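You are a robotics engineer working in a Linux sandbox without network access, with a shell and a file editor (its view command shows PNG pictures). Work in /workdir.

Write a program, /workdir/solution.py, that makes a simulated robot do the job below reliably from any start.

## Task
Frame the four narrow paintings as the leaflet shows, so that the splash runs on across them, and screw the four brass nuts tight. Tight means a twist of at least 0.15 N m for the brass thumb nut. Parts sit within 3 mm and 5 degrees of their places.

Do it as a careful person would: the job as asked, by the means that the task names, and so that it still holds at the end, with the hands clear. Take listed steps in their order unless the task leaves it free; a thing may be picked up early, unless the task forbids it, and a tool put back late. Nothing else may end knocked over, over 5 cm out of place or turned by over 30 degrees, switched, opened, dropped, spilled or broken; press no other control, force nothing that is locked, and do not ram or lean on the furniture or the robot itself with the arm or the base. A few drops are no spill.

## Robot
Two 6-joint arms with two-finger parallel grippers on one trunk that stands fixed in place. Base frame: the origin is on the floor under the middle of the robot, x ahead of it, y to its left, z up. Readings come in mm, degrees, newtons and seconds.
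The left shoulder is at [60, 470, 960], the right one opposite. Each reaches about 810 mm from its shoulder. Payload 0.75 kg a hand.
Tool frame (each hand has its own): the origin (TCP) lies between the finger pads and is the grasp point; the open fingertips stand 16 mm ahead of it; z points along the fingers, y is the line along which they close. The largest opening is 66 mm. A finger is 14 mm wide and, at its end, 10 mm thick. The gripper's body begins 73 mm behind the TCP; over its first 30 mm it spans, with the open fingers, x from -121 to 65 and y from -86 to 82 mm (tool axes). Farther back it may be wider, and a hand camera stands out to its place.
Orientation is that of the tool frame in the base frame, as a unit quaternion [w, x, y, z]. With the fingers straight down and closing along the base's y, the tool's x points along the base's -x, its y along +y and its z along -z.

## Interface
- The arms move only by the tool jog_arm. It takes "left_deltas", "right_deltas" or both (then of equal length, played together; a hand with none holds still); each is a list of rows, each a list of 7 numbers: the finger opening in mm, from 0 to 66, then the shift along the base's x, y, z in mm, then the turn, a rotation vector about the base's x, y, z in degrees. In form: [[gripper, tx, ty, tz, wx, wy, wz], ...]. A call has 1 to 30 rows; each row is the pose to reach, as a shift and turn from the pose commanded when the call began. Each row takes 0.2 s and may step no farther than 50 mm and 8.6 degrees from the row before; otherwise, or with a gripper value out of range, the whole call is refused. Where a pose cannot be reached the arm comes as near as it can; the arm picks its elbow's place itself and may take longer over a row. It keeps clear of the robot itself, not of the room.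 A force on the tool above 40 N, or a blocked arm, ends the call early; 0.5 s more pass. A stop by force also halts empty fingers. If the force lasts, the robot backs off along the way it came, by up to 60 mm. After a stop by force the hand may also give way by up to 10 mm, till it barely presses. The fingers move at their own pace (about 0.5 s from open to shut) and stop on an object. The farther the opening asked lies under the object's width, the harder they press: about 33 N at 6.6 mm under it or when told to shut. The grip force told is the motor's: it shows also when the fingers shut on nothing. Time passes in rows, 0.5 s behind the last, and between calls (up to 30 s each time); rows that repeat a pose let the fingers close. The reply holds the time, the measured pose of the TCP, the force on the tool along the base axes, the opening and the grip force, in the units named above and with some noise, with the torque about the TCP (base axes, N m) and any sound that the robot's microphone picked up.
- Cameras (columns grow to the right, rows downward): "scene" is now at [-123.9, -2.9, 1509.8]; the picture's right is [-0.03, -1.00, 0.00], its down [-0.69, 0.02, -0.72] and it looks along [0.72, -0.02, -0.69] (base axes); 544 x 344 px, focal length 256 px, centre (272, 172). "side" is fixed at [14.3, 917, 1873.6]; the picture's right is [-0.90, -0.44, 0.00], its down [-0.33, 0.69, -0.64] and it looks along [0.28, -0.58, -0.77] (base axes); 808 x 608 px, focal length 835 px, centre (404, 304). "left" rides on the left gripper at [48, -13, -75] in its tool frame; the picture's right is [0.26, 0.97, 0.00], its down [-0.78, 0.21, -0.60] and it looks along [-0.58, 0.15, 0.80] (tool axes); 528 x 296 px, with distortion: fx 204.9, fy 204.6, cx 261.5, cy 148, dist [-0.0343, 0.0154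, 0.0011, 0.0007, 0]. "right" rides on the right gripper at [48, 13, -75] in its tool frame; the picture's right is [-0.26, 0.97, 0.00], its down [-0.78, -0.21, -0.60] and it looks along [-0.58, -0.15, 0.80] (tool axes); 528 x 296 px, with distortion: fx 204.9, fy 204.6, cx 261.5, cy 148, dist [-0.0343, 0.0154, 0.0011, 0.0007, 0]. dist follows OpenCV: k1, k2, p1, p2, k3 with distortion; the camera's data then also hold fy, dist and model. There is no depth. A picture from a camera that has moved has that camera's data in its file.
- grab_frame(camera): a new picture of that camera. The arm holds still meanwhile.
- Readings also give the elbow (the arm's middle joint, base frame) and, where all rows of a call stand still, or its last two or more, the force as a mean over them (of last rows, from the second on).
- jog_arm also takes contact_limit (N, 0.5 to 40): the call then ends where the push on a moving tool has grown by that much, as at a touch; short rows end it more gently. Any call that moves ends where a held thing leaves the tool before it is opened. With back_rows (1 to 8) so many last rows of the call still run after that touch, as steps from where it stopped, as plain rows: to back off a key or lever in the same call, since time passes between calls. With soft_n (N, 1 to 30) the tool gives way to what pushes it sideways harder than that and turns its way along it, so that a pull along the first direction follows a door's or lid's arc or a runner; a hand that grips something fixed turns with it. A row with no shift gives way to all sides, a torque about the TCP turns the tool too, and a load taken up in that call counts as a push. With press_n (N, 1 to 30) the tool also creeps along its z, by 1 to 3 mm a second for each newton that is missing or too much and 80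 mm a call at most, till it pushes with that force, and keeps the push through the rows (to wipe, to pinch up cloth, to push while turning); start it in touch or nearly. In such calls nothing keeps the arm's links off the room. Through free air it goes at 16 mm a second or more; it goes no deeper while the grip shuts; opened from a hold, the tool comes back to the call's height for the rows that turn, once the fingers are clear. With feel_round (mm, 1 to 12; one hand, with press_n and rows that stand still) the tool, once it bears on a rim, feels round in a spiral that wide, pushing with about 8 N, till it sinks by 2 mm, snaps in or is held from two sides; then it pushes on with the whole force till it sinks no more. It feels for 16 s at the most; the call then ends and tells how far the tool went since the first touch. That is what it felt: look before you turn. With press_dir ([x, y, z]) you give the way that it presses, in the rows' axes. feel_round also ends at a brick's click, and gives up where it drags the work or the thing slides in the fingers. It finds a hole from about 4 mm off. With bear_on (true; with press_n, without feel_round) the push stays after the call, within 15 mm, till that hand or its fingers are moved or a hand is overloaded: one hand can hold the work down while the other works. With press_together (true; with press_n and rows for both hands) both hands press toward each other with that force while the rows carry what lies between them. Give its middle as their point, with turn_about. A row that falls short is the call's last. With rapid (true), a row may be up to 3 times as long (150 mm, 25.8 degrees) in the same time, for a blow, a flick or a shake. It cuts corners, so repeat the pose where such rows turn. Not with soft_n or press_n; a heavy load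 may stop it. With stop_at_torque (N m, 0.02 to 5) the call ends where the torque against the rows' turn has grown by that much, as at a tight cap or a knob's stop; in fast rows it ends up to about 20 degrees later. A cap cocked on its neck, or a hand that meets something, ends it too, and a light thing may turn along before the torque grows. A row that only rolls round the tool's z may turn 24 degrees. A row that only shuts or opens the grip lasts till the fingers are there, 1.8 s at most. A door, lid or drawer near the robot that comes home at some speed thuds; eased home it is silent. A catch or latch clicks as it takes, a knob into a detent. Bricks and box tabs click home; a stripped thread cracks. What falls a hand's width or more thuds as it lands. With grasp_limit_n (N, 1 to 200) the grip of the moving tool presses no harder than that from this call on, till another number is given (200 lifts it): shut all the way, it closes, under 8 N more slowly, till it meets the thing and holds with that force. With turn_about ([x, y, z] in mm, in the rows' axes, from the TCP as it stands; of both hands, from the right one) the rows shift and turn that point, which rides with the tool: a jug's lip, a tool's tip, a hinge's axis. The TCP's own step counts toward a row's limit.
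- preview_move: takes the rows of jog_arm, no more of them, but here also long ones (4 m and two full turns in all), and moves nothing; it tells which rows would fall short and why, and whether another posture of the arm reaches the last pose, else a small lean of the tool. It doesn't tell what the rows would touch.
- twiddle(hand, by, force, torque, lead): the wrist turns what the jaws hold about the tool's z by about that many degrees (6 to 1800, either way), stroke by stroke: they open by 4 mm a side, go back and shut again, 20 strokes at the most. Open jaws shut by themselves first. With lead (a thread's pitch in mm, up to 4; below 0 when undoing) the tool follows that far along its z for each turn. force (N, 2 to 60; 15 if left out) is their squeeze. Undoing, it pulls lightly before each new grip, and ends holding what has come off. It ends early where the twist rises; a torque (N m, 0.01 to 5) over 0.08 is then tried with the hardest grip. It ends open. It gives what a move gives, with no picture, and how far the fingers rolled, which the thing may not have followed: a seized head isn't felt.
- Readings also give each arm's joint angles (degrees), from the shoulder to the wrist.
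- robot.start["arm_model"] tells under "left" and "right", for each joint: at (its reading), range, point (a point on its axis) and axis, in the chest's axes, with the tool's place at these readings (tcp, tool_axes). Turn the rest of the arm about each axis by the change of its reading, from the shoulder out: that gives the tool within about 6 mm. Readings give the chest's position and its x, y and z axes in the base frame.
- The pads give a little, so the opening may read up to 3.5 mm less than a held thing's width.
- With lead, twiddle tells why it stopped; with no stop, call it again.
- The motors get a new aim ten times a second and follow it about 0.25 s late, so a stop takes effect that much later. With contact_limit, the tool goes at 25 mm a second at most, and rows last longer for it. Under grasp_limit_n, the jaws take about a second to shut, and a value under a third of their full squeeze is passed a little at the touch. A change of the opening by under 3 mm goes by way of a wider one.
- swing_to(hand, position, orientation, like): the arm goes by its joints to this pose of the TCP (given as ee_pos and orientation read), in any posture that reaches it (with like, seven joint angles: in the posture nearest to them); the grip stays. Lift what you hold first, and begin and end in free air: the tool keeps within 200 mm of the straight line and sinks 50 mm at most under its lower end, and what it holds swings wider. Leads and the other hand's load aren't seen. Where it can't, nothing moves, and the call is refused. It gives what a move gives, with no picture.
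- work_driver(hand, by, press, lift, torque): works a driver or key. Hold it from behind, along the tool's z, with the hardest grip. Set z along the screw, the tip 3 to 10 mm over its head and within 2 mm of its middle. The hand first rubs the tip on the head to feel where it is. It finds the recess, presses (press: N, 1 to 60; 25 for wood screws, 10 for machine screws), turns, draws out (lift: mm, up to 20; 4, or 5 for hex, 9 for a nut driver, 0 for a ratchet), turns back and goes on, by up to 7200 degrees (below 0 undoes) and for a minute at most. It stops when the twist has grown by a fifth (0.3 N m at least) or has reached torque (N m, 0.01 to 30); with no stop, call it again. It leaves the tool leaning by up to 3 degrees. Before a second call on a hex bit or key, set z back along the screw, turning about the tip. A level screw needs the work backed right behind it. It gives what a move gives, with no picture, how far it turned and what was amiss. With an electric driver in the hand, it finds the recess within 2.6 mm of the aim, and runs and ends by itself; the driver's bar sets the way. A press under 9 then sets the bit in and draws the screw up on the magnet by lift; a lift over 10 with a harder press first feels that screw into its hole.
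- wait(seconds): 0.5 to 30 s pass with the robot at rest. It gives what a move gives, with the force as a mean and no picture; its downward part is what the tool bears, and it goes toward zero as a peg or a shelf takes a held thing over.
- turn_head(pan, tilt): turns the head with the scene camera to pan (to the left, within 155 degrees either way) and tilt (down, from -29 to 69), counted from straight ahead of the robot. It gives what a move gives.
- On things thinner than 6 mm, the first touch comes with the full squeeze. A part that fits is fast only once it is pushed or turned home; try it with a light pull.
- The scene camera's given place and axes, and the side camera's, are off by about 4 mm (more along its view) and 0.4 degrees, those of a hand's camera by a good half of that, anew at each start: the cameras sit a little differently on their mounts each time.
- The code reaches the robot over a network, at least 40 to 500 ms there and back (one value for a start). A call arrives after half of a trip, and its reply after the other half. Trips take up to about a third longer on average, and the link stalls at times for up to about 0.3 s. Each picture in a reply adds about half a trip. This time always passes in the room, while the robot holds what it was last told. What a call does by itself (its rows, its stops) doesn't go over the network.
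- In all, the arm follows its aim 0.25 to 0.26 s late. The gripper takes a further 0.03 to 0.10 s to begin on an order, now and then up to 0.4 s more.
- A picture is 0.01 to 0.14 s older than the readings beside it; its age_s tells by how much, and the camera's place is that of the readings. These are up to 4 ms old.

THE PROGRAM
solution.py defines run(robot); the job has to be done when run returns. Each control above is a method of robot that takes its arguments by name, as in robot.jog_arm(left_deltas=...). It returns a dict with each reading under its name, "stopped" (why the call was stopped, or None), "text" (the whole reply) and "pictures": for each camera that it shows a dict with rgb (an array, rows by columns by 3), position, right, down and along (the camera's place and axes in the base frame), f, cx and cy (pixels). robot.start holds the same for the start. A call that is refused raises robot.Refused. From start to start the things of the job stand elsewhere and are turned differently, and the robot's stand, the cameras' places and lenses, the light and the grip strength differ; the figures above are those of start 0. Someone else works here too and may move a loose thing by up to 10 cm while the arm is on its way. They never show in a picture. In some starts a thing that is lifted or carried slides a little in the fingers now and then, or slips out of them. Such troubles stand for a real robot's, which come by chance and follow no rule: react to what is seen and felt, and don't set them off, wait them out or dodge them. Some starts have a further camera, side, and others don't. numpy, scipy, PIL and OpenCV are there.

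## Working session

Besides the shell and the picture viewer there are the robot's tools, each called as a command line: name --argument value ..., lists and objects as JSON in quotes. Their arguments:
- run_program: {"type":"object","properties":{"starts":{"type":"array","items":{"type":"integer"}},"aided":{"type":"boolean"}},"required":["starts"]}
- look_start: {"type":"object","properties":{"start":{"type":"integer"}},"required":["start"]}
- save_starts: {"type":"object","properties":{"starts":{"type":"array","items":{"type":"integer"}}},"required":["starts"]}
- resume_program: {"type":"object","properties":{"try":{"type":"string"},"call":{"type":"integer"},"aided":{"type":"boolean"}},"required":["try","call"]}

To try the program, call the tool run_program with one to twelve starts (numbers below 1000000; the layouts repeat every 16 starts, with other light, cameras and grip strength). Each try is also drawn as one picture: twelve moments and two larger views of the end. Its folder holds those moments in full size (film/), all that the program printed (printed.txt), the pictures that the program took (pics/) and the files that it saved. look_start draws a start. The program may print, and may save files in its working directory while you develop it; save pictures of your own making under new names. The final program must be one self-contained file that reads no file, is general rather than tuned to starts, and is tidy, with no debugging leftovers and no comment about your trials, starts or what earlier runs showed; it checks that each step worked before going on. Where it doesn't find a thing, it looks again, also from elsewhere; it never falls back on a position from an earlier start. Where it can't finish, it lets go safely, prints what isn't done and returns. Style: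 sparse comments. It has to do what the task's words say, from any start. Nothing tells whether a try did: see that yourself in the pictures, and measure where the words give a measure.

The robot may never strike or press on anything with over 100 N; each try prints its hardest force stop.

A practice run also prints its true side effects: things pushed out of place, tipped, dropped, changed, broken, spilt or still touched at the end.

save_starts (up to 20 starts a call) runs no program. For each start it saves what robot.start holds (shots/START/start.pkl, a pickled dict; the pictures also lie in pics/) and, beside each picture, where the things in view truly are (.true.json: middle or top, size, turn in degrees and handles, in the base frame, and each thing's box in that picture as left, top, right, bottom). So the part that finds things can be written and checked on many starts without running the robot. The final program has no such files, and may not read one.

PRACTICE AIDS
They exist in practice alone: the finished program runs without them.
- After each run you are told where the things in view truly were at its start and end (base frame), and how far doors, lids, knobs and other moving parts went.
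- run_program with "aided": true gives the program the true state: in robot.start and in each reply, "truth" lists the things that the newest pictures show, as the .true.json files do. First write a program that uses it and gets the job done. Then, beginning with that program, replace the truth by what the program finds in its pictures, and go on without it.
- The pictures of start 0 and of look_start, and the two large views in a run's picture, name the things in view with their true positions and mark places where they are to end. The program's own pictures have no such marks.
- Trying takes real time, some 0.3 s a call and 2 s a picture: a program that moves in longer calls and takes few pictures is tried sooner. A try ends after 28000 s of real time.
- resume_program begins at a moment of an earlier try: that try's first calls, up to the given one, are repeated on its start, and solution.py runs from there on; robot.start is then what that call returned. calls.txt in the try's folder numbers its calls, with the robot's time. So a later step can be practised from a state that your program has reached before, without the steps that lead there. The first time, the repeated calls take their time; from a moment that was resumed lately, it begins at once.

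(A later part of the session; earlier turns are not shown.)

```bash
cd /workdir && wc -l dev/src/*.py && cat dev/src/60_job.py
```

```text
   97 dev/src/00_geometry.py
  132 dev/src/10_shapes.py
  240 dev/src/20_vision.py
   41 dev/src/25_splash.py
  210 dev/src/30_arm.py
   75 dev/src/40_calibrate.py
   70 dev/src/45_bench.py
  151 dev/src/50_plan.py
  418 dev/src/60_job.py
 1434 total
# ---------------------------------------------------------------- the job

PAINTING_SEAT, RAIL_TOP = 9, PLATE + 24
STEPS = ([('block', flat(0, y, PLATE), None) for y in ROWS]
         + [('painting', flat(0, ROWS[k], PAINTING_SEAT), k) for k in (3, 2, 1, 0)]
         + [('long rail', flat(x, 0, PLATE, 90), None) for x in (-97, 97)]
         + [('short rail', flat(0, y, PLATE), None) for y in (144.5, -144.5)]
         + [('nut', flat(x, y, RAIL_TOP), None) for x, y in STUDS])
NUT_ON_STUD, STROKE = 5, 326
ASIDE = [(0, 0), (0, 0), (2, 0), (-2, 0), (0, 2), (0, -2)]
NUT_GRASP = flat(0, 0, NUT_ON_STUD + 15.7) @ DOWN


@dataclass
class Joint:
    """How a part goes onto its pegs, block or studs."""
    entry: float  # how far above its seat it first meets them
    reach: float  # from its middle to where it meets them
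    lead: float  # how much lower the near end goes in
    home: float  # how far above its seat it may be let go
    slack: float  # and how much more where it sticks

    @property
    def ends(self):
        return np.array([(-self.reach, 0, 0), (self.reach, 0, 0)])


JOINTS = {'block': Joint(11, 40, 0, 2.5, 1.5), 'painting': Joint(12, 65, 0, 3, 1.5),
          'long rail': Joint(33, 144.5, 11, 3, 5), 'short rail': Joint(21, 97, 11, 3, 5),
          'nut': Joint(9, 1, 0, NUT_ON_STUD + 0.5, 2)}


class Job:
    def __init__(self, robot):
        self.robot = robot
        self.arms = [Arm(robot, side) for side in ('left', 'right')]
        self.board = None
        self.bench = Bench(flat(450, 0, 0))
        self.parts = []
        self.tints = {}
        self.move = None

    # ------------------------------------------------------------ looking

    def sorted_colours(self, view, camera):
        seen = view.mat_tint(self.bench.ground(self.bench.mat))
        self.tints[camera] = max(self.tints.get(camera, (1, (0.14, 0.17))), seen, key=lambda t: t[0])
        view.sort_colours(self.tints[camera][1], self.bench.ground(self.bench.area))
        return view

    def look(self, arm, margin=4):
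        return self.sorted_colours(arm.look(margin), arm.side)

    def overview(self):
        return self.sorted_colours(View(self.robot.grab_frame(camera='scene')['pictures']['scene']), 'scene')

    def find_board(self, view):
        places = grid(np.arange(300, 620, 15), span(300, 15), [MAT_TOP], np.arange(-90, 90, 10))
        best = places[rate(view, 'board', places, 18).argmax()]
        place, score = climb(view, 'board', best, [(6, 4), (3, 2), (1.5, 1)], 7)
        found = fit(view, [(BOARD, np.eye(4))], flat(*place), [5, 5, 0.1, 0.01, 0.01, 2], (2, 2))
        if score < 0.5 or found.match < 0.4:
            raise Trouble('the backboard was not found')
        return levelled(found.pose)

    def calibrate(self, arm):
        calibration, count = Calibration(arm, self.board), 0
        arm.move(flat(400, 430 * arm.sign, 900, -60 * arm.sign) @ DOWN)
        calibration.add_fingers(self.look(arm, margin=None))
        for yaw, lean, distance in SIGHTINGS:
            target = apply(self.board, (0, 40 * arm.sign, 0))
            T = sighting(arm, target, yaw * arm.sign, (lean[0] * arm.sign, lean[1]), distance)
            if arm.reaches(T):
                arm.move(T)
                count += calibration.add_board(self.look(arm), first=not count)
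        if count < 4 or calibration.spread > 2:
            raise Trouble(f'the {arm.side} arm could not be calibrated')
        arm.move(arm.rest)

    def prepare(self):
        for arm in self.arms:
            arm.swing(arm.rest)
        self.robot.turn_head(pan=0, tilt=50)
        self.board = self.find_board(self.overview())
        self.bench = Bench(self.board)
        for arm in self.arms:
            self.calibrate(arm)

    def survey(self):
        """Finds all parts that are not known to lie on the frame."""
        for arm in self.arms:
            self.park(arm)
        view = self.overview()
        self.parts = [part for part in self.parts if part.state not in ('loose', 'lost')]
        counts = {kind: count - sum(part.kind == kind for part in self.parts) for kind, count in COUNTS.items()}
        new = [Part(kind, T) for kind, T in self.bench.detect(view, counts, self.bench.area, [('board', self.board)])]
        paintings = [part for part in new if part.kind == 'painting']
        misfits = [panel_misfit(view, part.pose) for part in paintings]
        panels = set(range(4)) - {part.panel for part in self.parts}
        order = min(itertools.permutations(panels, len(paintings)),
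                    key=lambda order: sum(misfit[k].min() for misfit, k in zip(misfits, order)))
        for part, misfit, panel in zip(paintings, misfits, order):
            part.panel, part.pose = panel, part.pose @ flat(0, 0, 0, 180 * misfit[panel].argmin())
        self.parts += new

    def others(self, part):
        return [other for other in self.parts if other is not part]

    def solids(self, part):
        return [(BOARD, self.board)] + [(other.shape, other.pose) for other in self.others(part)]

    def shift_board(self, T):
        for part in self.parts:
            if part.state in ('staged', 'mounted'):
                part.pose = T @ inv(self.board) @ part.pose
        self.board = T

    def fit_frame(self, view, guess, doubt):
        members = [(BOARD, np.eye(4))] + [(p.on_board, inv(self.board) @ p.pose) for p in self.parts if p.state == 'mounted']
        hiding = [(p.shape, p.pose) for p in self.parts if p.state != 'mounted']
        return fit(view, members, guess, [doubt, doubt, 1, 0.25, 0.25, 0.3 * doubt], (6, 4, 2, 2), hiding)

    def track_board(self, view, least=0.7):
        """Fits the board with all that is mounted on it; gives its pose as this view has it."""
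        offsets = sorted(grid(span(6, 6), span(6, 6), span(2, 2)), key=np.linalg.norm)
        found = best_fit(self.fit_frame(view, self.board @ flat(x, y, 0, yaw), 2) for x, y, yaw in offsets)
        if found.match < least:
            raise Trouble('the frame is not where it was')
        self.shift_board(flat(*found.pose[:2, 3], MAT_TOP, yaw_of(found.pose)))
        return found.pose

    def locate(self, part, view):
        """Finds the part in a hand's picture, near where it was thought to be."""
        if part.state == 'staged' and self.confirm(part, view, part.pose):
            return
        taken = [(other.kind, other.pose) for other in self.others(part) if other.state == part.state]
        for radius in (25, 120):
            area = part.pose[:2, 3] + [[-radius], [radius]]
            level = part.pose[2, 3] if part.state == 'staged' else None
            for _, T in self.bench.detect(view, {part.kind: 1}, area, taken, level):
                if self.confirm(part, view, T @ flat(0, 0, 0, 180 * (T[:3, 0] @ part.pose[:3, 0] < 0))):
                    return
        part.state = 'lost'
        raise Trouble(f'a {part.kind} is not where it was')

    def confirm(self, part, view, guess):
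        found = best_fit(self.bench.refine(view, part.kind, guess @ pose((x, y, 0)), self.solids(part))
                         for x, y in ((0, 0), (-6, 0), (6, 0), (0, -4), (0, 4)))
        good = found.match > 0.7 and found.ends > 0.5 and found.seen > 30
        if good:
            part.pose = found.pose
        return good

    def find_held(self, move, view):
        """Corrects the grasp by what the hand's camera sees of the held part."""
        part, arm = move.part, move.arm
        pinch = pose(apply(move.grasp, (3.6, 0, 10)))
        guess, sigma = arm.tool @ inv(move.grasp) @ pinch, [3, 0.3, 2, 1, 3, 0.5]
        slides = [(0, 0, 0), (-5, 0, 0), (5, 0, 0), (0, -5, 0), (0, 0, 4), (0, 0, -4), (-10, 0, 0), (10, 0, 0)]
        found = best_fit(fit(view, [(part.shape, inv(pinch))], guess @ pose((x, 0, z), (0, pitch, 0)), sigma, (10, 6, 4, 2, 2))
                         for x, z, pitch in slides)
        if found.match > 0.6:
            move.grasp = pinch @ inv(found.pose) @ arm.tool
        part.pose = arm.tool @ inv(move.grasp)

    def check_seat(self, arm, part, seat, lift=0):
        """Looks whether the part lies at its seat, or so much above it."""
        self.travel(arm, lookout(arm, part, arm.tool))
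        view, ends = self.look(arm), JOINTS[part.kind].ends
        goal = raised(self.track_board(view) @ seat, lift)
        sigma = [1, 1, 4, 1, 1, 0.01] if part.kind == 'nut' else [2, 2, 4, 1, 3, 1]
        found = best_fit(fit(view, [(part.on_board, np.eye(4))], goal @ pose((0, 0, z), (0, pitch, 0)), sigma, (6, 4, 2, 2),
                             self.solids(part)) for z, pitch in ((0, 0), (6, 3), (6, -3), (12, 0), (16, 6), (16, -6)))
        part.pose = found.pose
        note('put', gap(goal, found.pose).round(1), 'm%.2f' % found.match)
        return found.match > 0.6 and (abs(apply(inv(goal) @ found.pose, ends) - ends) < (3, 3, 4.5)).all()

    # ------------------------------------------------------------ moving

    def travel(self, arm, goal):
        """Up, across above everything, and down to the goal."""
        for other in self.arms:
            if other is not arm and goal is not arm.rest:
                self.park(other)
        top = max([self.board[2, 3] + BOARD.height]
                  + [part.pose[2, 3] + part.shape.height for part in self.parts if part.state != 'held'])
        height = top + 14 + (self.move.grasp[2, 3] if self.move else 25)
        ends = [raised(T, max(0, height - T[2, 3])) for T in (arm.tool, goal)]
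        limit = self.bench.origin[0, 3] + 170
        across = np.linalg.norm((ends[0] - ends[1])[:2, 3]) > 60
        inside = [moved(T, (limit - T[0, 3], 0, 0)) for T in ends if across and T[0, 3] > limit + 30]
        stops = [arm.within_reach(T) for T in (ends[0], *inside, ends[1])] + [goal]
        stops = [B for A, B in zip([arm.tool] + stops, stops) if not np.allclose(A, B, atol=1e-3)]
        if stops:
            arm.move(*stops)

    def park(self, arm):
        if np.linalg.norm((arm.tool - arm.rest)[:3, 3]) > 30:
            self.travel(arm, arm.rest)

    def planner(self, part):
        return Planner(self.arms, self.bench, self.board, part, self.others(part))

    def plan(self, parts, seat):
        seat = self.board @ seat
        moves = [move for part in parts if not self.aslant(part) and (move := self.planner(part).direct(part.pose, seat))]
        if not moves or min(move.cost for move in moves) > 9:
            planners = map(self.planner, parts)
            moves += itertools.islice(filter(None, (p.by_stage(seat, p.stages()) for p in planners)), 1)
        if not moves:
            raise Trouble(f'no {parts[0].kind} can be reached')
        return min(moves, key=lambda move: move.cost)

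    def aslant(self, part):
        """A nut on the mat's edge has to be set down and taken anew."""
        return part.kind == 'nut' and part.state == 'loose' and -11 < self.bench.inside_mat([part.pose[:3, 3]])[0] < 4

    def fetch(self, parts, seat):
        """Picks up one of the parts."""
        move = self.plan(parts, seat)
        part = move.part
        for _ in range(3):
            move.arm.grip = 66
            self.travel(move.arm, lookout(move.arm, part, move.taking))
            self.locate(part, self.look(move.arm))
            move = self.plan([part], seat)
            arm, planner = move.arm, self.planner(part)
            openings = [min(66, part.shape.width + extra) for extra in (18, 13, 8, 5)]
            arm.grip = max(openings, key=lambda opening: min(planner.room(move.taking[None], opening)[0], 2.5))
            self.travel(arm, raised(move.taking, 32))
            if self.confirm(part, self.look(arm), part.pose):
                break
        else:
            raise Trouble(f'a {part.kind} could not be made out')
        arm.move(raised(move.taking, 20), move.taking)
        arm.set_grip(0)
        if not -4.5 < arm.opening - part.shape.width < 1.5:
            raise Trouble(f'a {part.kind} was not gripped well')
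        slip = gap(move.taking, arm.tool)
        move.grasp = move.grasp @ pose(slip[:3] * (1, 0, 1), slip[3:] * (0, 1, 0))
        move.origin = (part.state, arm.tool @ inv(move.grasp))
        part.state, self.move = 'held', move

    def release(self, arm):
        self.move = None
        arm.set_grip(min(66, max(arm.grip, arm.opening + 5)))
        arm.move(arm.within_reach(raised(arm.tool, 21)))
        arm.grip = 66

    def put(self, move):
        """Sets the held part on its seat or stage and lets go; tells whether it lies there."""
        arm, part = move.arm, move.part
        seat = inv(self.board) @ move.goal
        self.travel(arm, raised(move.goal, JOINTS[part.kind].entry * move.final + 30) @ move.grasp)
        view = self.look(arm)
        self.find_held(move, view)
        board = self.track_board(view)
        if move.final:
            self.insert(move, board, seat)
        else:
            arm.move(raised(board @ seat, 4) @ move.grasp)
            arm.move(raised(board @ seat, -2) @ move.grasp, step=8)
        part.pose, part.state = self.board @ seat, 'staged'
        self.release(arm)
        return move.final and self.check_seat(arm, part, seat, NUT_ON_STUD * (part.kind == 'nut'))

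    def insert(self, move, board, seat):
        """Lowers the held part step by step, near end first; where it sticks, the wrist feels about."""
        arm, part, joint = move.arm, move.part, JOINTS[move.part.kind]

        def at(heights, aside=(0, 0)):
            pitch = np.degrees((heights[0] - heights[1]) / (2 * joint.reach))
            return board @ seat @ pose((*aside, np.mean(heights)), (0, pitch, 0)) @ move.grasp

        def watch():
            nonlocal board
            view = self.look(arm)
            self.find_held(move, view)
            found = self.fit_frame(view, board, 1)
            board = found.pose if found.match > 0.86 else board
            self.shift_board(flat(*board[:2, 3], MAT_TOP, yaw_of(board)))
            E = apply(inv(board @ seat) @ part.pose, joint.ends) - joint.ends
            note('>', ' '.join('%.1f' % v for v in (*E[0], *E[1, 1:])), 'm%.2f' % found.match)
            return apply(inv(board @ seat) @ part.pose, joint.ends)[:, 2]

        tilt = np.array([0, joint.lead])
        arm.move(at(joint.entry + 4 + tilt))
        watch()
        heights, stuck = joint.entry + 3 + tilt, 0
        arm.settle(at(heights), apply(inv(move.grasp), joint.ends[:1]), 0.7)
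        for _ in range(20):
            seeking = heights[0] > joint.entry - 3.5
            if stuck:
                high = (heights > heights.max() - 3) | seeking
                start = min(heights[0], joint.entry + 1) + 2.5 + tilt if seeking else heights + 2.5 * high
                goal, aside = np.minimum(start - 7.5 * high, heights), np.array(ASIDE[stuck - 1]) * seeking
                on_stud = not seeking and heights[1] > joint.entry - 3.5
                arm.move(at(start, aside))
                arm.feel(at(start, aside), at(goal, aside), 0.5 if on_stud and joint.lead else 2,
                         0 if seeking and joint.lead else min(1, 45 * (1 + stuck * on_stud) / joint.reach))
            else:
                goal = heights[0] - 10 + tilt if seeking else np.minimum(heights, max(heights.max() - 11, -2))
                goal = np.maximum(goal, joint.home - 5)
                arm.move(at(goal), step=4)
            note('w' if stuck else 'd')
            heights = watch()
            if heights.max() < joint.home + joint.slack * min(stuck, 1):
                return
            lag = heights - goal
            stuck = stuck + 1 if (lag[0] if seeking else lag.max()) > 3 + (not stuck) else 0
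            if stuck > len(ASIDE):
                break
        raise Trouble(f'a {part.kind} does not go in')

    # ------------------------------------------------------------ the nuts

    def plumb(self, seat):
        """The arm for turning the nut at this seat, and how far it is from reaching it."""
        lack = lambda arm: arm.stretch(self.board @ seat @ NUT_GRASP) - (REACH - 5)
        arm = min(self.arms, key=lack)
        return arm, lack(arm)

    def bring_in_reach(self, seat):
        """Pushes the frame round from the other side till the seat is in reach from straight above."""
        side = -np.sign(seat[1, 3])
        arm = self.arms[int(side < 0)]
        at = lambda out: self.board @ flat(80, side * (162 + out), 28, -90 * side) @ DOWN
        for push in range(8):
            lack = self.plumb(seat)[1]
            if lack < 0:
                break
            if not push:
                arm.grip = 4
                self.travel(arm, raised(at(12), 45))
                self.track_board(self.look(arm))
                arm.move(at(12))
            depth = min(lack + 3, 9)
            arm.move(at(-depth), step=4)
            self.shift_board(self.board @ flat(0, -0.65 * depth * side, 0, -0.25 * depth * side))
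            self.track_board(self.look(arm))
        if push:
            arm.move(at(8), raised(at(8), 40))
        if lack >= 0:
            raise Trouble('a stud is out of reach')

    def screw(self, nut, seat):
        """Turns the nut down in long strokes, till a slow turn meets the twist that is asked for."""
        self.bring_in_reach(seat)
        arm = self.plumb(seat)[0]
        back = STROKE / 2 * arm.sign
        grasp = NUT_GRASP @ flat(0, 0, 0, arm.sign * (arm.joints(self.board @ seat @ NUT_GRASP)[5] - back))
        arm.grip = 40
        self.travel(arm, raised(self.board @ seat, 45) @ grasp)
        tool = self.track_board(self.look(arm)) @ seat @ grasp
        arm.move(raised(tool, 20), tool)
        arm.settle(tool, np.zeros((1, 3)), 0.7)
        twists, resists, tight = [0.17, 0.19, 0.22], False, False
        for _ in range(16):
            arm.roll(back, 23, openings=(29, 0))
            if abs(arm.opening - 20) > 2.5:
                raise Trouble('a nut was not gripped well')
            if resists:
                tight, resists = not arm.roll(back - 40 * arm.sign, 2, stop_at_torque=twists[-1]), False
                twists = twists[:-1] or twists
            else:
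                resists = not arm.roll(-back, 20, stop_at_torque=0.1)
            if tight:
                break
        self.release(arm)
        arm.move(arm.within_reach(raised(arm.tool, 30)))
        arm.swing(arm.tool)
        if not (tight and self.check_seat(arm, nut, seat)):
            raise Trouble('a nut did not get tight')

    # ------------------------------------------------------------ step by step

    def mount(self, kind, seat, panel):
        if kind == 'nut':
            self.bring_in_reach(seat)
        for _ in range(4):
            parts = [part for part in self.parts if (part.kind, part.panel) == (kind, panel) and part.state != 'mounted']
            if not parts:
                raise Trouble(f'a {kind} was not found')
            self.fetch([part for part in parts if part.state == 'staged'] or parts, seat)
            move = self.move
            if self.put(move):
                move.part.pose, move.part.state = self.board @ seat, 'mounted'
                if kind == 'nut':
                    self.screw(move.part, seat)
                return
        raise Trouble(f'a {kind} does not stay in its place')

    def let_go(self):
        """Lays a held part back where it was taken, and takes the hands away."""
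        move = self.move
        if move and move.arm.opening > move.part.shape.width - 5:
            state, T = move.origin
            self.travel(move.arm, raised(T, 5) @ move.grasp)
            move.arm.move(raised(T, -2) @ move.grasp, step=8)
            move.part.pose, move.part.state = T, state
        elif move:
            move.part.state = 'lost'
        for arm in self.arms:
            if np.linalg.norm((arm.tool - arm.rest)[:3, 3]) > 30:
                self.release(arm)
                self.park(arm)
                arm.swing(arm.rest)

    def do(self, step):
        for attempts_left in (3, 2, 1, 0):
            try:
                return self.mount(*step)
            except (Trouble, self.robot.Refused) as trouble:
                note('TROUBLE', trouble)
                self.let_go()
                if not attempts_left:
                    raise
                self.survey()
```

```bash
cd /workdir && cat dev/src/00_geometry.py dev/src/10_shapes.py dev/src/20_vision.py dev/src/25_splash.py
```

```text
"""Frames four paintings: blocks, paintings, long rails, short rails, thumb nuts.

Lengths are in mm and angles in degrees. A pose is a 4 x 4 matrix. A part's frame has its origin
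in the middle of its underside and x along its length.
"""
import functools
import itertools
from dataclasses import dataclass

import cv2
import numpy as np
from scipy.optimize import least_squares
from scipy.spatial import ConvexHull
from scipy.spatial.transform import Rotation


class Trouble(Exception):
    """A step that did not work."""


# ---------------------------------------------------------------- geometry

def pose(shift=(0, 0, 0), turn=(0, 0, 0)):
    T = np.eye(4)
    T[:3, :3] = cv2.Rodrigues(np.radians(np.asarray(turn, float)))[0]
    T[:3, 3] = shift
    return T


def flat(x, y, z, yaw=0):
    return pose((x, y, z), (0, 0, yaw))


def inv(T):
    out = np.eye(4)
    out[:3, :3] = T[:3, :3].T
    out[:3, 3] = -T[:3, 3] @ T[:3, :3]
    return out


def apply(T, points):
    return np.asarray(points, float) @ T[:3, :3].T + T[:3, 3]


def moved(T, shift):
    return pose(shift) @ T


def raised(T, height):
    return moved(T, (0, 0, height))


def turned(T, turn):
    """T turned about its own origin, by a rotation vector in the outer axes."""
    out = pose(turn=turn) @ T
    out[:3, 3] = T[:3, 3]
    return out


def rotvec(R):
    return Rotation.from_matrix(R[:3, :3]).as_rotvec(degrees=True)


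def gap(A, B):
    """Shift and turn from A to B, in A's axes."""
    D = inv(A) @ B
    return np.r_[D[:3, 3], rotvec(D)]


def yaw_of(T):
    return np.degrees(np.arctan2(T[1, 0], T[0, 0]))


def tilt_of(T):
    return np.degrees(np.arccos(min(abs(T[2, 2]), 1)))


def levelled(T):
    return flat(*T[:3, 3], yaw_of(T))


def unit(v):
    return v / (np.linalg.norm(v, axis=-1, keepdims=True) + 1e-12)


def ramp(value, zero, one):
    return np.clip((value - zero) / (one - zero), 0, 1)


def grid(*axes):
    return np.stack(np.meshgrid(*axes, indexing='ij'), -1).reshape(-1, len(axes)).astype(float)


def span(half, step):
    return np.linspace(-half, half, 2 * int(np.ceil(half / step)) + 1)


# ---------------------------------------------------------------- the parts

def cuboid(length, width, low, high, x=0, chamfer=0):
    levels = [(0, low), (0, high - chamfer), (chamfer, high)] if chamfer else [(0, low), (0, high)]
    return np.array([(x + a * (length / 2 - c), b * (width / 2 - c), z)
                     for c, z in levels for a in (-1, 1) for b in (-1, 1)], float)


def lathe(profile, x=0, y=0, sides=16):
    angles = np.arange(sides) * 2 * np.pi / sides
    return np.array([(x + r * np.cos(a), y + r * np.sin(a), z) for r, z in profile for a in angles])


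def edge_samples(corners, step=4):
    """Rows of point, tangent, the two faces' normals and the length that the point stands for."""
    hull = ConvexHull(corners)
    normals, rows = hull.equations[:, :3], []
    for i, triangle in enumerate(hull.simplices):
        for k, j in enumerate(hull.neighbors[i]):
            if j > i and normals[i] @ normals[j] < 0.9999:
                a, b = corners[np.delete(triangle, k)]
                length = np.linalg.norm(b - a)
                count = int(np.ceil(length / step))
                rows += [np.r_[a + (n + 0.5) / count * (b - a), (b - a) / length,
                               normals[i], normals[j], length / count] for n in range(count)]
    return np.array(rows)


FACES = ('canvas', 'light', 'bore')  # sought at the edge of the top face, not at the outline


class Shape:
    """Convex pieces, each with the colour that its outline is sought in (or None)."""

    def __init__(self, *pieces):
        self.colours = [colour for _, colour in pieces]
        self.boxes = np.array([(corners.min(0), corners.max(0)) for corners, _ in pieces])
        self.length, self.width, self.height = self.boxes[:, 1].max(0) - self.boxes[:, 0].min(0)
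        self.edges = []
        for k, (corners, colour) in enumerate(pieces):
            rows = edge_samples(corners)
            if colour in FACES:
                self.edges.append(rows[rows[:, 2] > corners[:, 2].max() - 0.1] * np.r_[np.ones(12), 1 + 2 * (colour == 'bore')])
            else:
                self.edges.append(rows[distance_to(np.delete(self.boxes, k, 0), rows[:, :3]) > 0.1])

    def outline(self, eye):
        """For each piece the edge samples that bound it as seen from the eye."""
        for k, (rows, colour) in enumerate(zip(self.edges, self.colours)):
            ray = eye - rows[:, :3]
            facing = [(ray * rows[:, n:n + 3]).sum(1) > 0 for n in (6, 9)]
            if colour in FACES:
                yield k, rows
            elif colour:
                yield k, rows[facing[0] != facing[1]]

    def hides(self, points, eye, but=None):
        """Which of the points have a piece between them and the eye."""
        boxes = self.boxes if but is None else np.delete(self.boxes, but, 0)
        ray = unit(eye - points)[:, None, None] + 1e-9
        t = (boxes + [[-0.7], [0.7]] - points[:, None, None]) / ray
        enter, leave = t.min(2).max(2), t.max(2).min(2)
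        return ((enter < leave) & (leave > 2.5)).any(1)


def distance_to(boxes, points):
    if not len(boxes):
        return np.full(len(points), np.inf)
    out = np.maximum(boxes[:, 0] - points[:, None], points[:, None] - boxes[:, 1])
    return (np.linalg.norm(np.maximum(out, 0), axis=2) + np.minimum(out.max(2), 0)).min(1)


def rail(length, lap_low):
    ends = (10 - length / 2, length / 2 - 10)
    return Shape((cuboid(length - 40, 20, 0, 24), 'rail'),
                 *[(cuboid(20, 20, lap_low, lap_low + 12, x), 'rail') for x in ends],
                 *[(lathe([(3.5, lap_low + 11), (3.5, lap_low + 12)], x, sides=20), 'bore') for x in ends])


PLATE = 6
ROWS = (97.5, 32.5, -32.5, -97.5)
STUDS = [(x, y) for x in (97, -97) for y in (144.5, -144.5)]
BOARD = Shape((cuboid(214, 309, 0, PLATE), 'dark'),
              *[(lathe([(4, PLATE), (4, 15.5), (2.5, 17)], x, y, 12), 'pale') for x in (-40, 40) for y in ROWS],
              *[(lathe([(3, PLATE), (3, 39)], x, y, 4), None) for x, y in STUDS])
SHAPES = {
    'board': BOARD,
    'block': Shape((cuboid(129, 29, 0, 15, chamfer=1.5), 'pine')),
    'painting': Shape((cuboid(150, 50, 0, 16), 'canvas')),
    'long rail': rail(309, 0),
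    'short rail': rail(214, 12),
    'nut': Shape((lathe([(10.5, 0), (10.5, 14), (8.5, 16)], sides=24), 'brass')),
}

COUNTS = {'painting': 4, 'long rail': 2, 'short rail': 2, 'block': 4, 'nut': 4}
MAT_TOP, TABLE_TOP = 746, 740


@dataclass(eq=False)
class Part:
    kind: str
    pose: np.ndarray
    state: str = 'loose'
    panel: int = None

    @property
    def shape(self):
        return SHAPES[self.kind]

    @property
    def on_board(self):
        """The shape with the edges that show against the backboard."""
        return light_outline(self.panel) if self.kind == 'painting' else self.shape


def plan_distance(kind, T, points):
    """How far the points are outside a part's ground plan."""
    half = np.array([SHAPES[kind].length, SHAPES[kind].width]) / 2
    return distance_to(np.array([[-half, half]]), apply(inv(T), points)[:, :2])


@functools.cache
def plan_points(kind):
    points = grid(span(SHAPES[kind].length / 2, 6), span(SHAPES[kind].width / 2, 6), [0])
    return points[np.linalg.norm(points, axis=1) < 12] if kind == 'nut' else points


def apart(kind, T, other, U):
    """The room between two parts in plan; below zero where they overlap."""
    return plan_distance(other, U, apply(T, plan_points(kind))).min()


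# ---------------------------------------------------------------- seeing

FINGER = [
    np.array([(8.6, 0, 15.7), (-1.4, 0, 15.7), (8.6, 1, 15.7), (-1.4, 1, 15.7), (21.5, 21, -45),
              (21.5, 25.7, -45), (-22.4, 6, -45), (-22.4, 25.7, -45)]),
    np.array([(x, y, z) for x, z in ((22.2, -40), (27, -45.7), (27, -53), (22.2, -59)) for y in (21, 26.5)]
             + [(x, y, z) for x, z in ((-22.4, -45), (-27, -70)) for y in (6, 26)] + [(20, 25, -66)]),
]
FINGERTIP = Shape((np.array([(3.6 + s * x, y, z) for x, thick, z in ((5, 1, 15.7), (13.2, 15, -20))
                             for y in (0.2, thick) for s in (-1, 1)]), 'dark'),
                  (cuboid(30, 40, -30, -20, x=3.6), None))


class View:
    """A picture, the pose of its camera and what is hidden in it."""

    def __init__(self, picture, camera=None):
        self.rgb = picture['rgb'].astype(np.float32)
        self.focal = np.array([picture['f'], picture.get('fy', picture['f'])])
        self.centre = np.array([picture['cx'], picture['cy']])
        self.lens = picture.get('dist', np.zeros(5))
        if camera is None:
            camera = pose(picture['position'])
            axes = np.transpose([picture['right'], picture['down'], picture['along']])
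            camera[:3, :3] = Rotation.from_matrix(axes).as_matrix()
        self.camera = camera
        self.free = np.zeros(self.rgb.shape[:2], np.float32)
        self.free[2:-2, 2:-2] = 1
        self.smooth = cv2.GaussianBlur(self.rgb, (0, 0), 0.6)
        log = np.log(self.smooth + 4)
        self.tone = np.dstack([log[..., 0] - log[..., 1], log[..., 1] - log[..., 2], log[..., 1]])
        self.colours = {}

    @property
    def eye(self):
        return self.camera[:3, 3]

    def project(self, points):
        P = (points - self.eye) @ self.camera[:3, :3]
        depth = np.maximum(P[..., 2], 1e-3)
        x, y = np.clip(P[..., 0] / depth, -9, 9), np.clip(P[..., 1] / depth, -9, 9)
        k1, k2, p1, p2, k3 = self.lens
        r2 = np.minimum(x * x + y * y, 4)
        gain = 1 + r2 * (k1 + r2 * (k2 + r2 * k3))
        return np.stack([x * gain + 2 * p1 * x * y + p2 * (r2 + 2 * x * x),
                         y * gain + 2 * p2 * x * y + p1 * (r2 + 2 * y * y)], -1) * self.focal + self.centre

    @staticmethod
    def read(image, pixels):
        uv = pixels.reshape(-1, 2).astype(np.float32)
        padded = np.zeros((-(-(len(uv) + 1) // 512) * 512, 2), np.float32)
        padded[:len(uv)] = uv
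        values = cv2.remap(image, padded.reshape(-1, 512, 2), None, cv2.INTER_LINEAR)
        return values.reshape(-1, *image.shape[2:])[:len(uv)].reshape(pixels.shape[:-1] + image.shape[2:])

    def sees(self, points):
        return self.read(self.free, self.project(points)) > 0.99

    def cover(self, solids, margin):
        mask = np.zeros(self.free.shape, np.uint8)
        for corners in solids:
            cv2.fillConvexPoly(mask, cv2.convexHull(np.round(self.project(corners)).astype(np.int32)), 1)
        self.free[cv2.dilate(mask, cv2.getStructuringElement(cv2.MORPH_ELLIPSE, (2 * margin + 1,) * 2)) > 0] = 0

    def cover_fingers(self, tool, opening, margin):
        self.cover([apply(tool, (piece + (0, opening / 2, 0)) * (1, side, 1))
                    for piece in FINGER for side in (-1, 1)], margin)

    def mat_tint(self, ground):
        """The commonest tint at the ground points that are not dark, and how many have it."""
        tones = self.read(self.tone, self.project(ground[self.sees(ground)]))
        if len(tones) < 50:
            return 0, None
        tints = tones[tones[:, 2] > np.percentile(tones[:, 2], 85) - 0.7, :2]
        alike = np.linalg.norm(tints[::len(tints) // 200 + 1, None] - tints, axis=2) < 0.035
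        most = alike[alike.sum(1).argmax()]
        return most.sum(), np.median(tints[most], 0)

    def sort_colours(self, tint, ground):
        """Rates each pixel for each material, against the mat's tint and brightness."""
        tones = self.read(self.tone, self.project(ground[self.sees(ground)])) - (*tint, 0)
        levels = np.r_[tones[np.linalg.norm(tones[:, :2], axis=1) < 0.05, 2],
                       tones[np.linalg.norm(tones[:, :2] + 0.155, axis=1) < 0.05, 2] - 0.2]
        level = np.median(levels[levels > 4.4]) if (levels > 4.4).sum() > 30 else 5
        red, yellow, light = np.moveaxis(self.tone - (*tint, level), 2, 0).astype(np.float32)
        golden = yellow - red
        grey = ramp(red + yellow, -0.1, -0.2) * ramp(golden, 0.09, 0.05)
        dark = ramp(light, -0.35, -0.85) * ramp(red + yellow, 0.15, -0.05)
        gold = ramp(golden, 0.17, 0.3) * ramp(red, -0.2, -0.12)
        rail = ramp(red, 0.045, 0.095) * ramp(golden, 0.24, 0.15)
        self.colours = {
            'dark': dark,
            'pale': 1 - dark,
            'light': ramp(light, -0.3, 0.15),
            'brass': np.maximum(gold, cv2.morphologyEx(gold, cv2.MORPH_CLOSE, np.ones((27, 27))) * ramp(light, 0.25, 0.4)),
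            'pine': ramp(golden, 0.04, 0.085) * ramp(golden, 0.3, 0.22) * ramp(red, 0.11, 0.085) * (1 - dark),
            'rail': rail,
            'bore': 1 - rail * ramp(light, -1.1, -0.6),
            'canvas': np.minimum(grey * (0.35 + 0.65 * ramp(light, 0.28, 0.48)) + ramp(golden, 0.06, 0.2)
                                 * ramp(red - 0.3 * golden, 0.02, -0.02) + ramp(light, -0.2, -0.6) * grey, 1),
        }

    def find_edges(self, pixels, normals, colour, radius):
        """Along each normal: where the colour ends, and how sure that is."""
        steps = np.arange(-radius - 2, radius + 2.1, 0.5)
        line = pixels[:, None] + steps[:, None] * normals[:, None]
        rgb, share = self.read(self.smooth, line), self.read(self.colours[colour], line)
        slope = np.linalg.norm(rgb[:, 5:-3] - rgb[:, 3:-5], axis=2)
        slope *= self.read(self.free, line[:, 4:-4])
        fall = np.clip(share[:, :-8] - share[:, 8:], 0, 1)
        peak = (slope[:, 1:-1] >= slope[:, :-2]) & (slope[:, 1:-1] > slope[:, 2:])
        merit = peak * (np.minimum(slope, 30) ** 0.5 * (0.1 + fall) / (1 + (steps[4:-4] / radius) ** 2))[:, 1:-1]
        row, best = np.arange(len(line)), merit.argmax(1) + 1
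        a, b, c = (slope[row, best + k] for k in (-1, 0, 1))
        offset = steps[best + 4] + 0.25 * np.clip((c - a) / (2 * b - a - c + 1e-6), -1, 1)
        return offset, peak[row, best - 1] * ramp(b, 2, 10) * ramp(fall[row, best], -0.15, 0.35)


@dataclass
class Fit:
    pose: np.ndarray
    information: np.ndarray
    match: float
    ends: float
    seen: float


def fit(view, members, guess, sigma, radii=(4, 2, 2), others=()):
    """Fits a rigid group of (shape, pose in the group) to the edges in the picture.

    sigma is the doubt about the guess in its own axes; others are (shape, pose) that may hide it.
    """
    T, prior = guess, np.diag(1 / np.square(sigma))
    nudges = [pose(d[:3], d[3:]) for d in 0.01 * np.eye(6)]
    for radius in radii:
        points, normals, goals, weights, lengths = trace(view, members, T, radius, others)
        if len(points) < 4:
            return Fit(guess, np.zeros((6, 6)), 0, 0, 0)
        across = lambda X: (view.project(apply(X, points)) * normals).sum(1)
        for scale in (radius, radius / 2, radius / 3, radius / 3):
            now = across(T)
            slopes = np.transpose([across(T @ nudge) - now for nudge in nudges]) / 0.01
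            weighted = slopes.T * weights * lengths / 5 / (1 + ((goals - now) / scale) ** 2) ** 2
            information = weighted @ slopes / 0.7 ** 2
            step = np.linalg.solve(information + prior, weighted @ (goals - now) / 0.7 ** 2 - prior @ gap(guess, T))
            T = T @ pose(step[:3], step[3:])
    hit = ramp(weights, 0.05, 0.3) * ramp(abs(goals - across(T)), 1.5, 0.7)
    lengthwise = lengths * slopes[:, 0] ** 2
    return Fit(T, information, np.average(hit, weights=lengths), (hit @ lengthwise + 1) / (lengthwise.sum() + 1),
               lengths.sum())


def best_fit(fits):
    """The best of the fits; a very good one ends the search."""
    tried = []
    for found in fits:
        tried.append(found)
        if found.match > 0.88 and found.ends > 0.75:
            break
    return max(tried, key=lambda found: 2 * found.match + found.ends)


def trace(view, members, T, radius, others):
    """The group's visible outline points, and where the picture has an edge near each."""
    placed = [(shape, T @ place) for shape, place in members]
    eyes = [apply(inv(X), view.eye) for _, X in placed + list(others)]
    rows = [np.zeros((0, 8))]
    for n, (shape, X) in enumerate(placed):
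        pieces = list(shape.outline(eyes[n]))
        edges = np.vstack([e[~shape.hides(e[:, :3], eyes[n], but=k)] for k, e in pieces])
        colours = np.concatenate([np.repeat(shape.colours[k], (~shape.hides(e[:, :3], eyes[n], but=k)).sum())
                                  for k, e in pieces])
        points = apply(X, edges[:, :3])
        keep = view.sees(points)
        for m, (other, Y) in enumerate(placed + list(others)):
            if m != n:
                keep[keep] = ~other.hides(apply(inv(Y), points[keep]), eyes[m])
        for colour in set(colours[keep]):
            e, P = edges[keep & (colours == colour)], points[keep & (colours == colour)]
            pixels = view.project(P)
            along = (view.project(P + 0.1 * e[:, 3:6] @ X[:3, :3].T) - pixels) / 0.1
            outward = e[:, 6:9] + e[:, 9:12]
            if colour in FACES:
                outward[:, 2] = 0
            normals = unit(along[:, ::-1] * (1, -1))
            normals *= np.sign(((view.project(P + 0.1 * outward @ X[:3, :3].T) - pixels) * normals).sum(1))[:, None]
            offsets, weights = view.find_edges(pixels, normals, colour, radius)
            lengths = np.minimum(np.linalg.norm(along, axis=1) * e[:, 12], 6)
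            rows.append(np.c_[apply(inv(T), P), normals, (pixels * normals).sum(1) + offsets, weights, lengths])
    rows = np.vstack(rows)
    return rows[:, :3], rows[:, 3:5], rows[:, 5], rows[:, 6], rows[:, 7]


@functools.cache
def rim(kind, inset):
    """Points round a part's ground plan, with their outward normals and the part's span in z."""
    shape = SHAPES[kind]
    if kind == 'nut':
        normals = lathe([(1, 0)], sides=12)[:, :2]
        points = normals * shape.width / 2
    else:
        half = np.array([shape.length, shape.width]) / 2
        sides = [(x, s * half[1], 0, s) for x in np.linspace(6 - half[0], half[0] - 6, 11) for s in (-1, 1)]
        across = np.linspace(6 - half[1], half[1] - 6, 9 if kind == 'board' else 3)
        table = np.array(sides + [(s * half[0], y, s, 0) for y in across for s in (-1, 1)])
        points, normals = table[:, :2], table[:, 2:]
    boxes = shape.boxes[:1] if kind == 'board' else shape.boxes
    under = [boxes[np.argmin([distance_to(b[None, :, :2], p[None])[0] for b in boxes])] for p in points]
    return points - inset * normals, normals, np.array(under)[:, :, 2]


def rate(view, kind, places, margin):
    """How well each place (x, y, z, yaw) has the kind's colour inside and not around it, up to 1."""
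    places = np.asarray(places, np.float32)
    colour = view.colours[SHAPES[kind].colours[0]]
    cos, sin = np.cos(np.radians(places[:, 3:])), np.sin(np.radians(places[:, 3:]))
    spin = lambda v: np.stack([cos * v[:, 0] - sin * v[:, 1], sin * v[:, 0] + cos * v[:, 1]], -1)
    inner, normals, heights = rim(kind, min(margin, SHAPES[kind].width / 3))
    inner, outer = (places[:, None, :2] + spin(p) for p in (inner, rim(kind, -margin)[0]))
    near = (spin(normals) * (view.eye[:2] - outer)).sum(-1) > 0
    inside = view.project(np.dstack([inner, places[:, 2:3] + heights[:, 1]]))
    outside = view.project(np.dstack([outer, places[:, 2:3] + np.where(near, heights[:, 0], heights[:, 1])]))
    weights = np.where(abs(normals[:, 0]) > 0.99, 2.5, 1) if kind != 'nut' else np.ones(len(normals))
    seen_in, seen_out = view.read(view.free, inside) * weights, view.read(view.free, outside) * weights
    filled = (view.read(colour, inside) * seen_in).sum(1) / (seen_in.sum(1) + 1)
    spilt = (view.read(colour, outside) * seen_out).sum(1) / (seen_out.sum(1) + 1)
    return (filled - spilt) * ramp(np.minimum(seen_in.sum(1), seen_out.sum(1)) / weights.sum(), 0.1, 0.35)


def climb(view, kind, place, steps, margin):
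    """Improves a place step by step; steps are (mm, degrees)."""
    for shift, turn in steps:
        turns = span(turn, turn) if kind != 'nut' else [0]
        trials = place + grid(span(2 * shift, shift), span(2 * shift, shift), [0], turns)
        score = rate(view, kind, trials, margin)
        level = score >= score.max() - 0.01
        place = trials[level].mean(0)
    return place, score.max()


# The leaflet's picture from above, one block for each painting: white, black (#), gold (O), mixed.
SPLASH = """
    .... .... ..o. ooOO
    .... .... ..Oo OoOx
    .... .... .ooO x:OO
    .... ...o xxoO ooOO
    .... ...: xxxO o.oo
    .::. oo.: #xx: o...
    :##x ##:: .xx. o...
    .### ##xx ooO. ....
    :o## ##:x x... ....
    #:## ##:: :... ....
    x:## ##:. .... ....
    :xo: ##:. .... ....
"""
PAINTS = {'.': (1, 1, 1), ':': (0.62, 0.62, 0.63), '#': (0.25, 0.25, 0.27),
          'o': (0.95, 0.87, 0.66), 'O': (0.9, 0.74, 0.33), 'x': (0.6, 0.52, 0.3)}
PANELS = np.array([[PAINTS[c] for c in row] for row in SPLASH.split()]).reshape(12, 4, 4, 3).swapaxes(0, 1)


def panel_misfit(view, T):
    """How unlike each panel the painting at T looks: as it lies, and turned round."""
    points = apply(T, grid(np.linspace(72, -72, 36), np.linspace(22, -22, 12), [16]))
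    rgb, seen = view.read(view.smooth, view.project(points)), view.sees(points)
    white = np.median(rgb[rgb[:, 2] >= np.percentile(rgb[:, 2], 75)], 0)
    cells = (rgb / white).reshape(12, 3, 4, 3, 3).mean((1, 3))
    seen = seen.reshape(12, 3, 4, 3).all((1, 3))
    return np.transpose([(np.square(PANELS[:, ::way, ::way] - cells).sum(3) * seen).sum((1, 2)) for way in (1, -1)])


@functools.cache
def light_outline(panel):
    """A painting's shape with only those edges that stand out against the dark backboard."""
    shape = Shape((cuboid(150, 50, 0, 16), 'light'))
    x, y = shape.edges[0][:, :2].T
    rows = [np.clip((75 + reach - x) // 12.5, 0, 11).astype(int) for reach in (-5, 5)]
    column = np.clip((25 - y) // 12.5, 0, 3).astype(int)
    shape.edges[0] = shape.edges[0][np.all([PANELS[panel][row, column, 0] > 0.8 for row in rows], 0)]
    return shape
```

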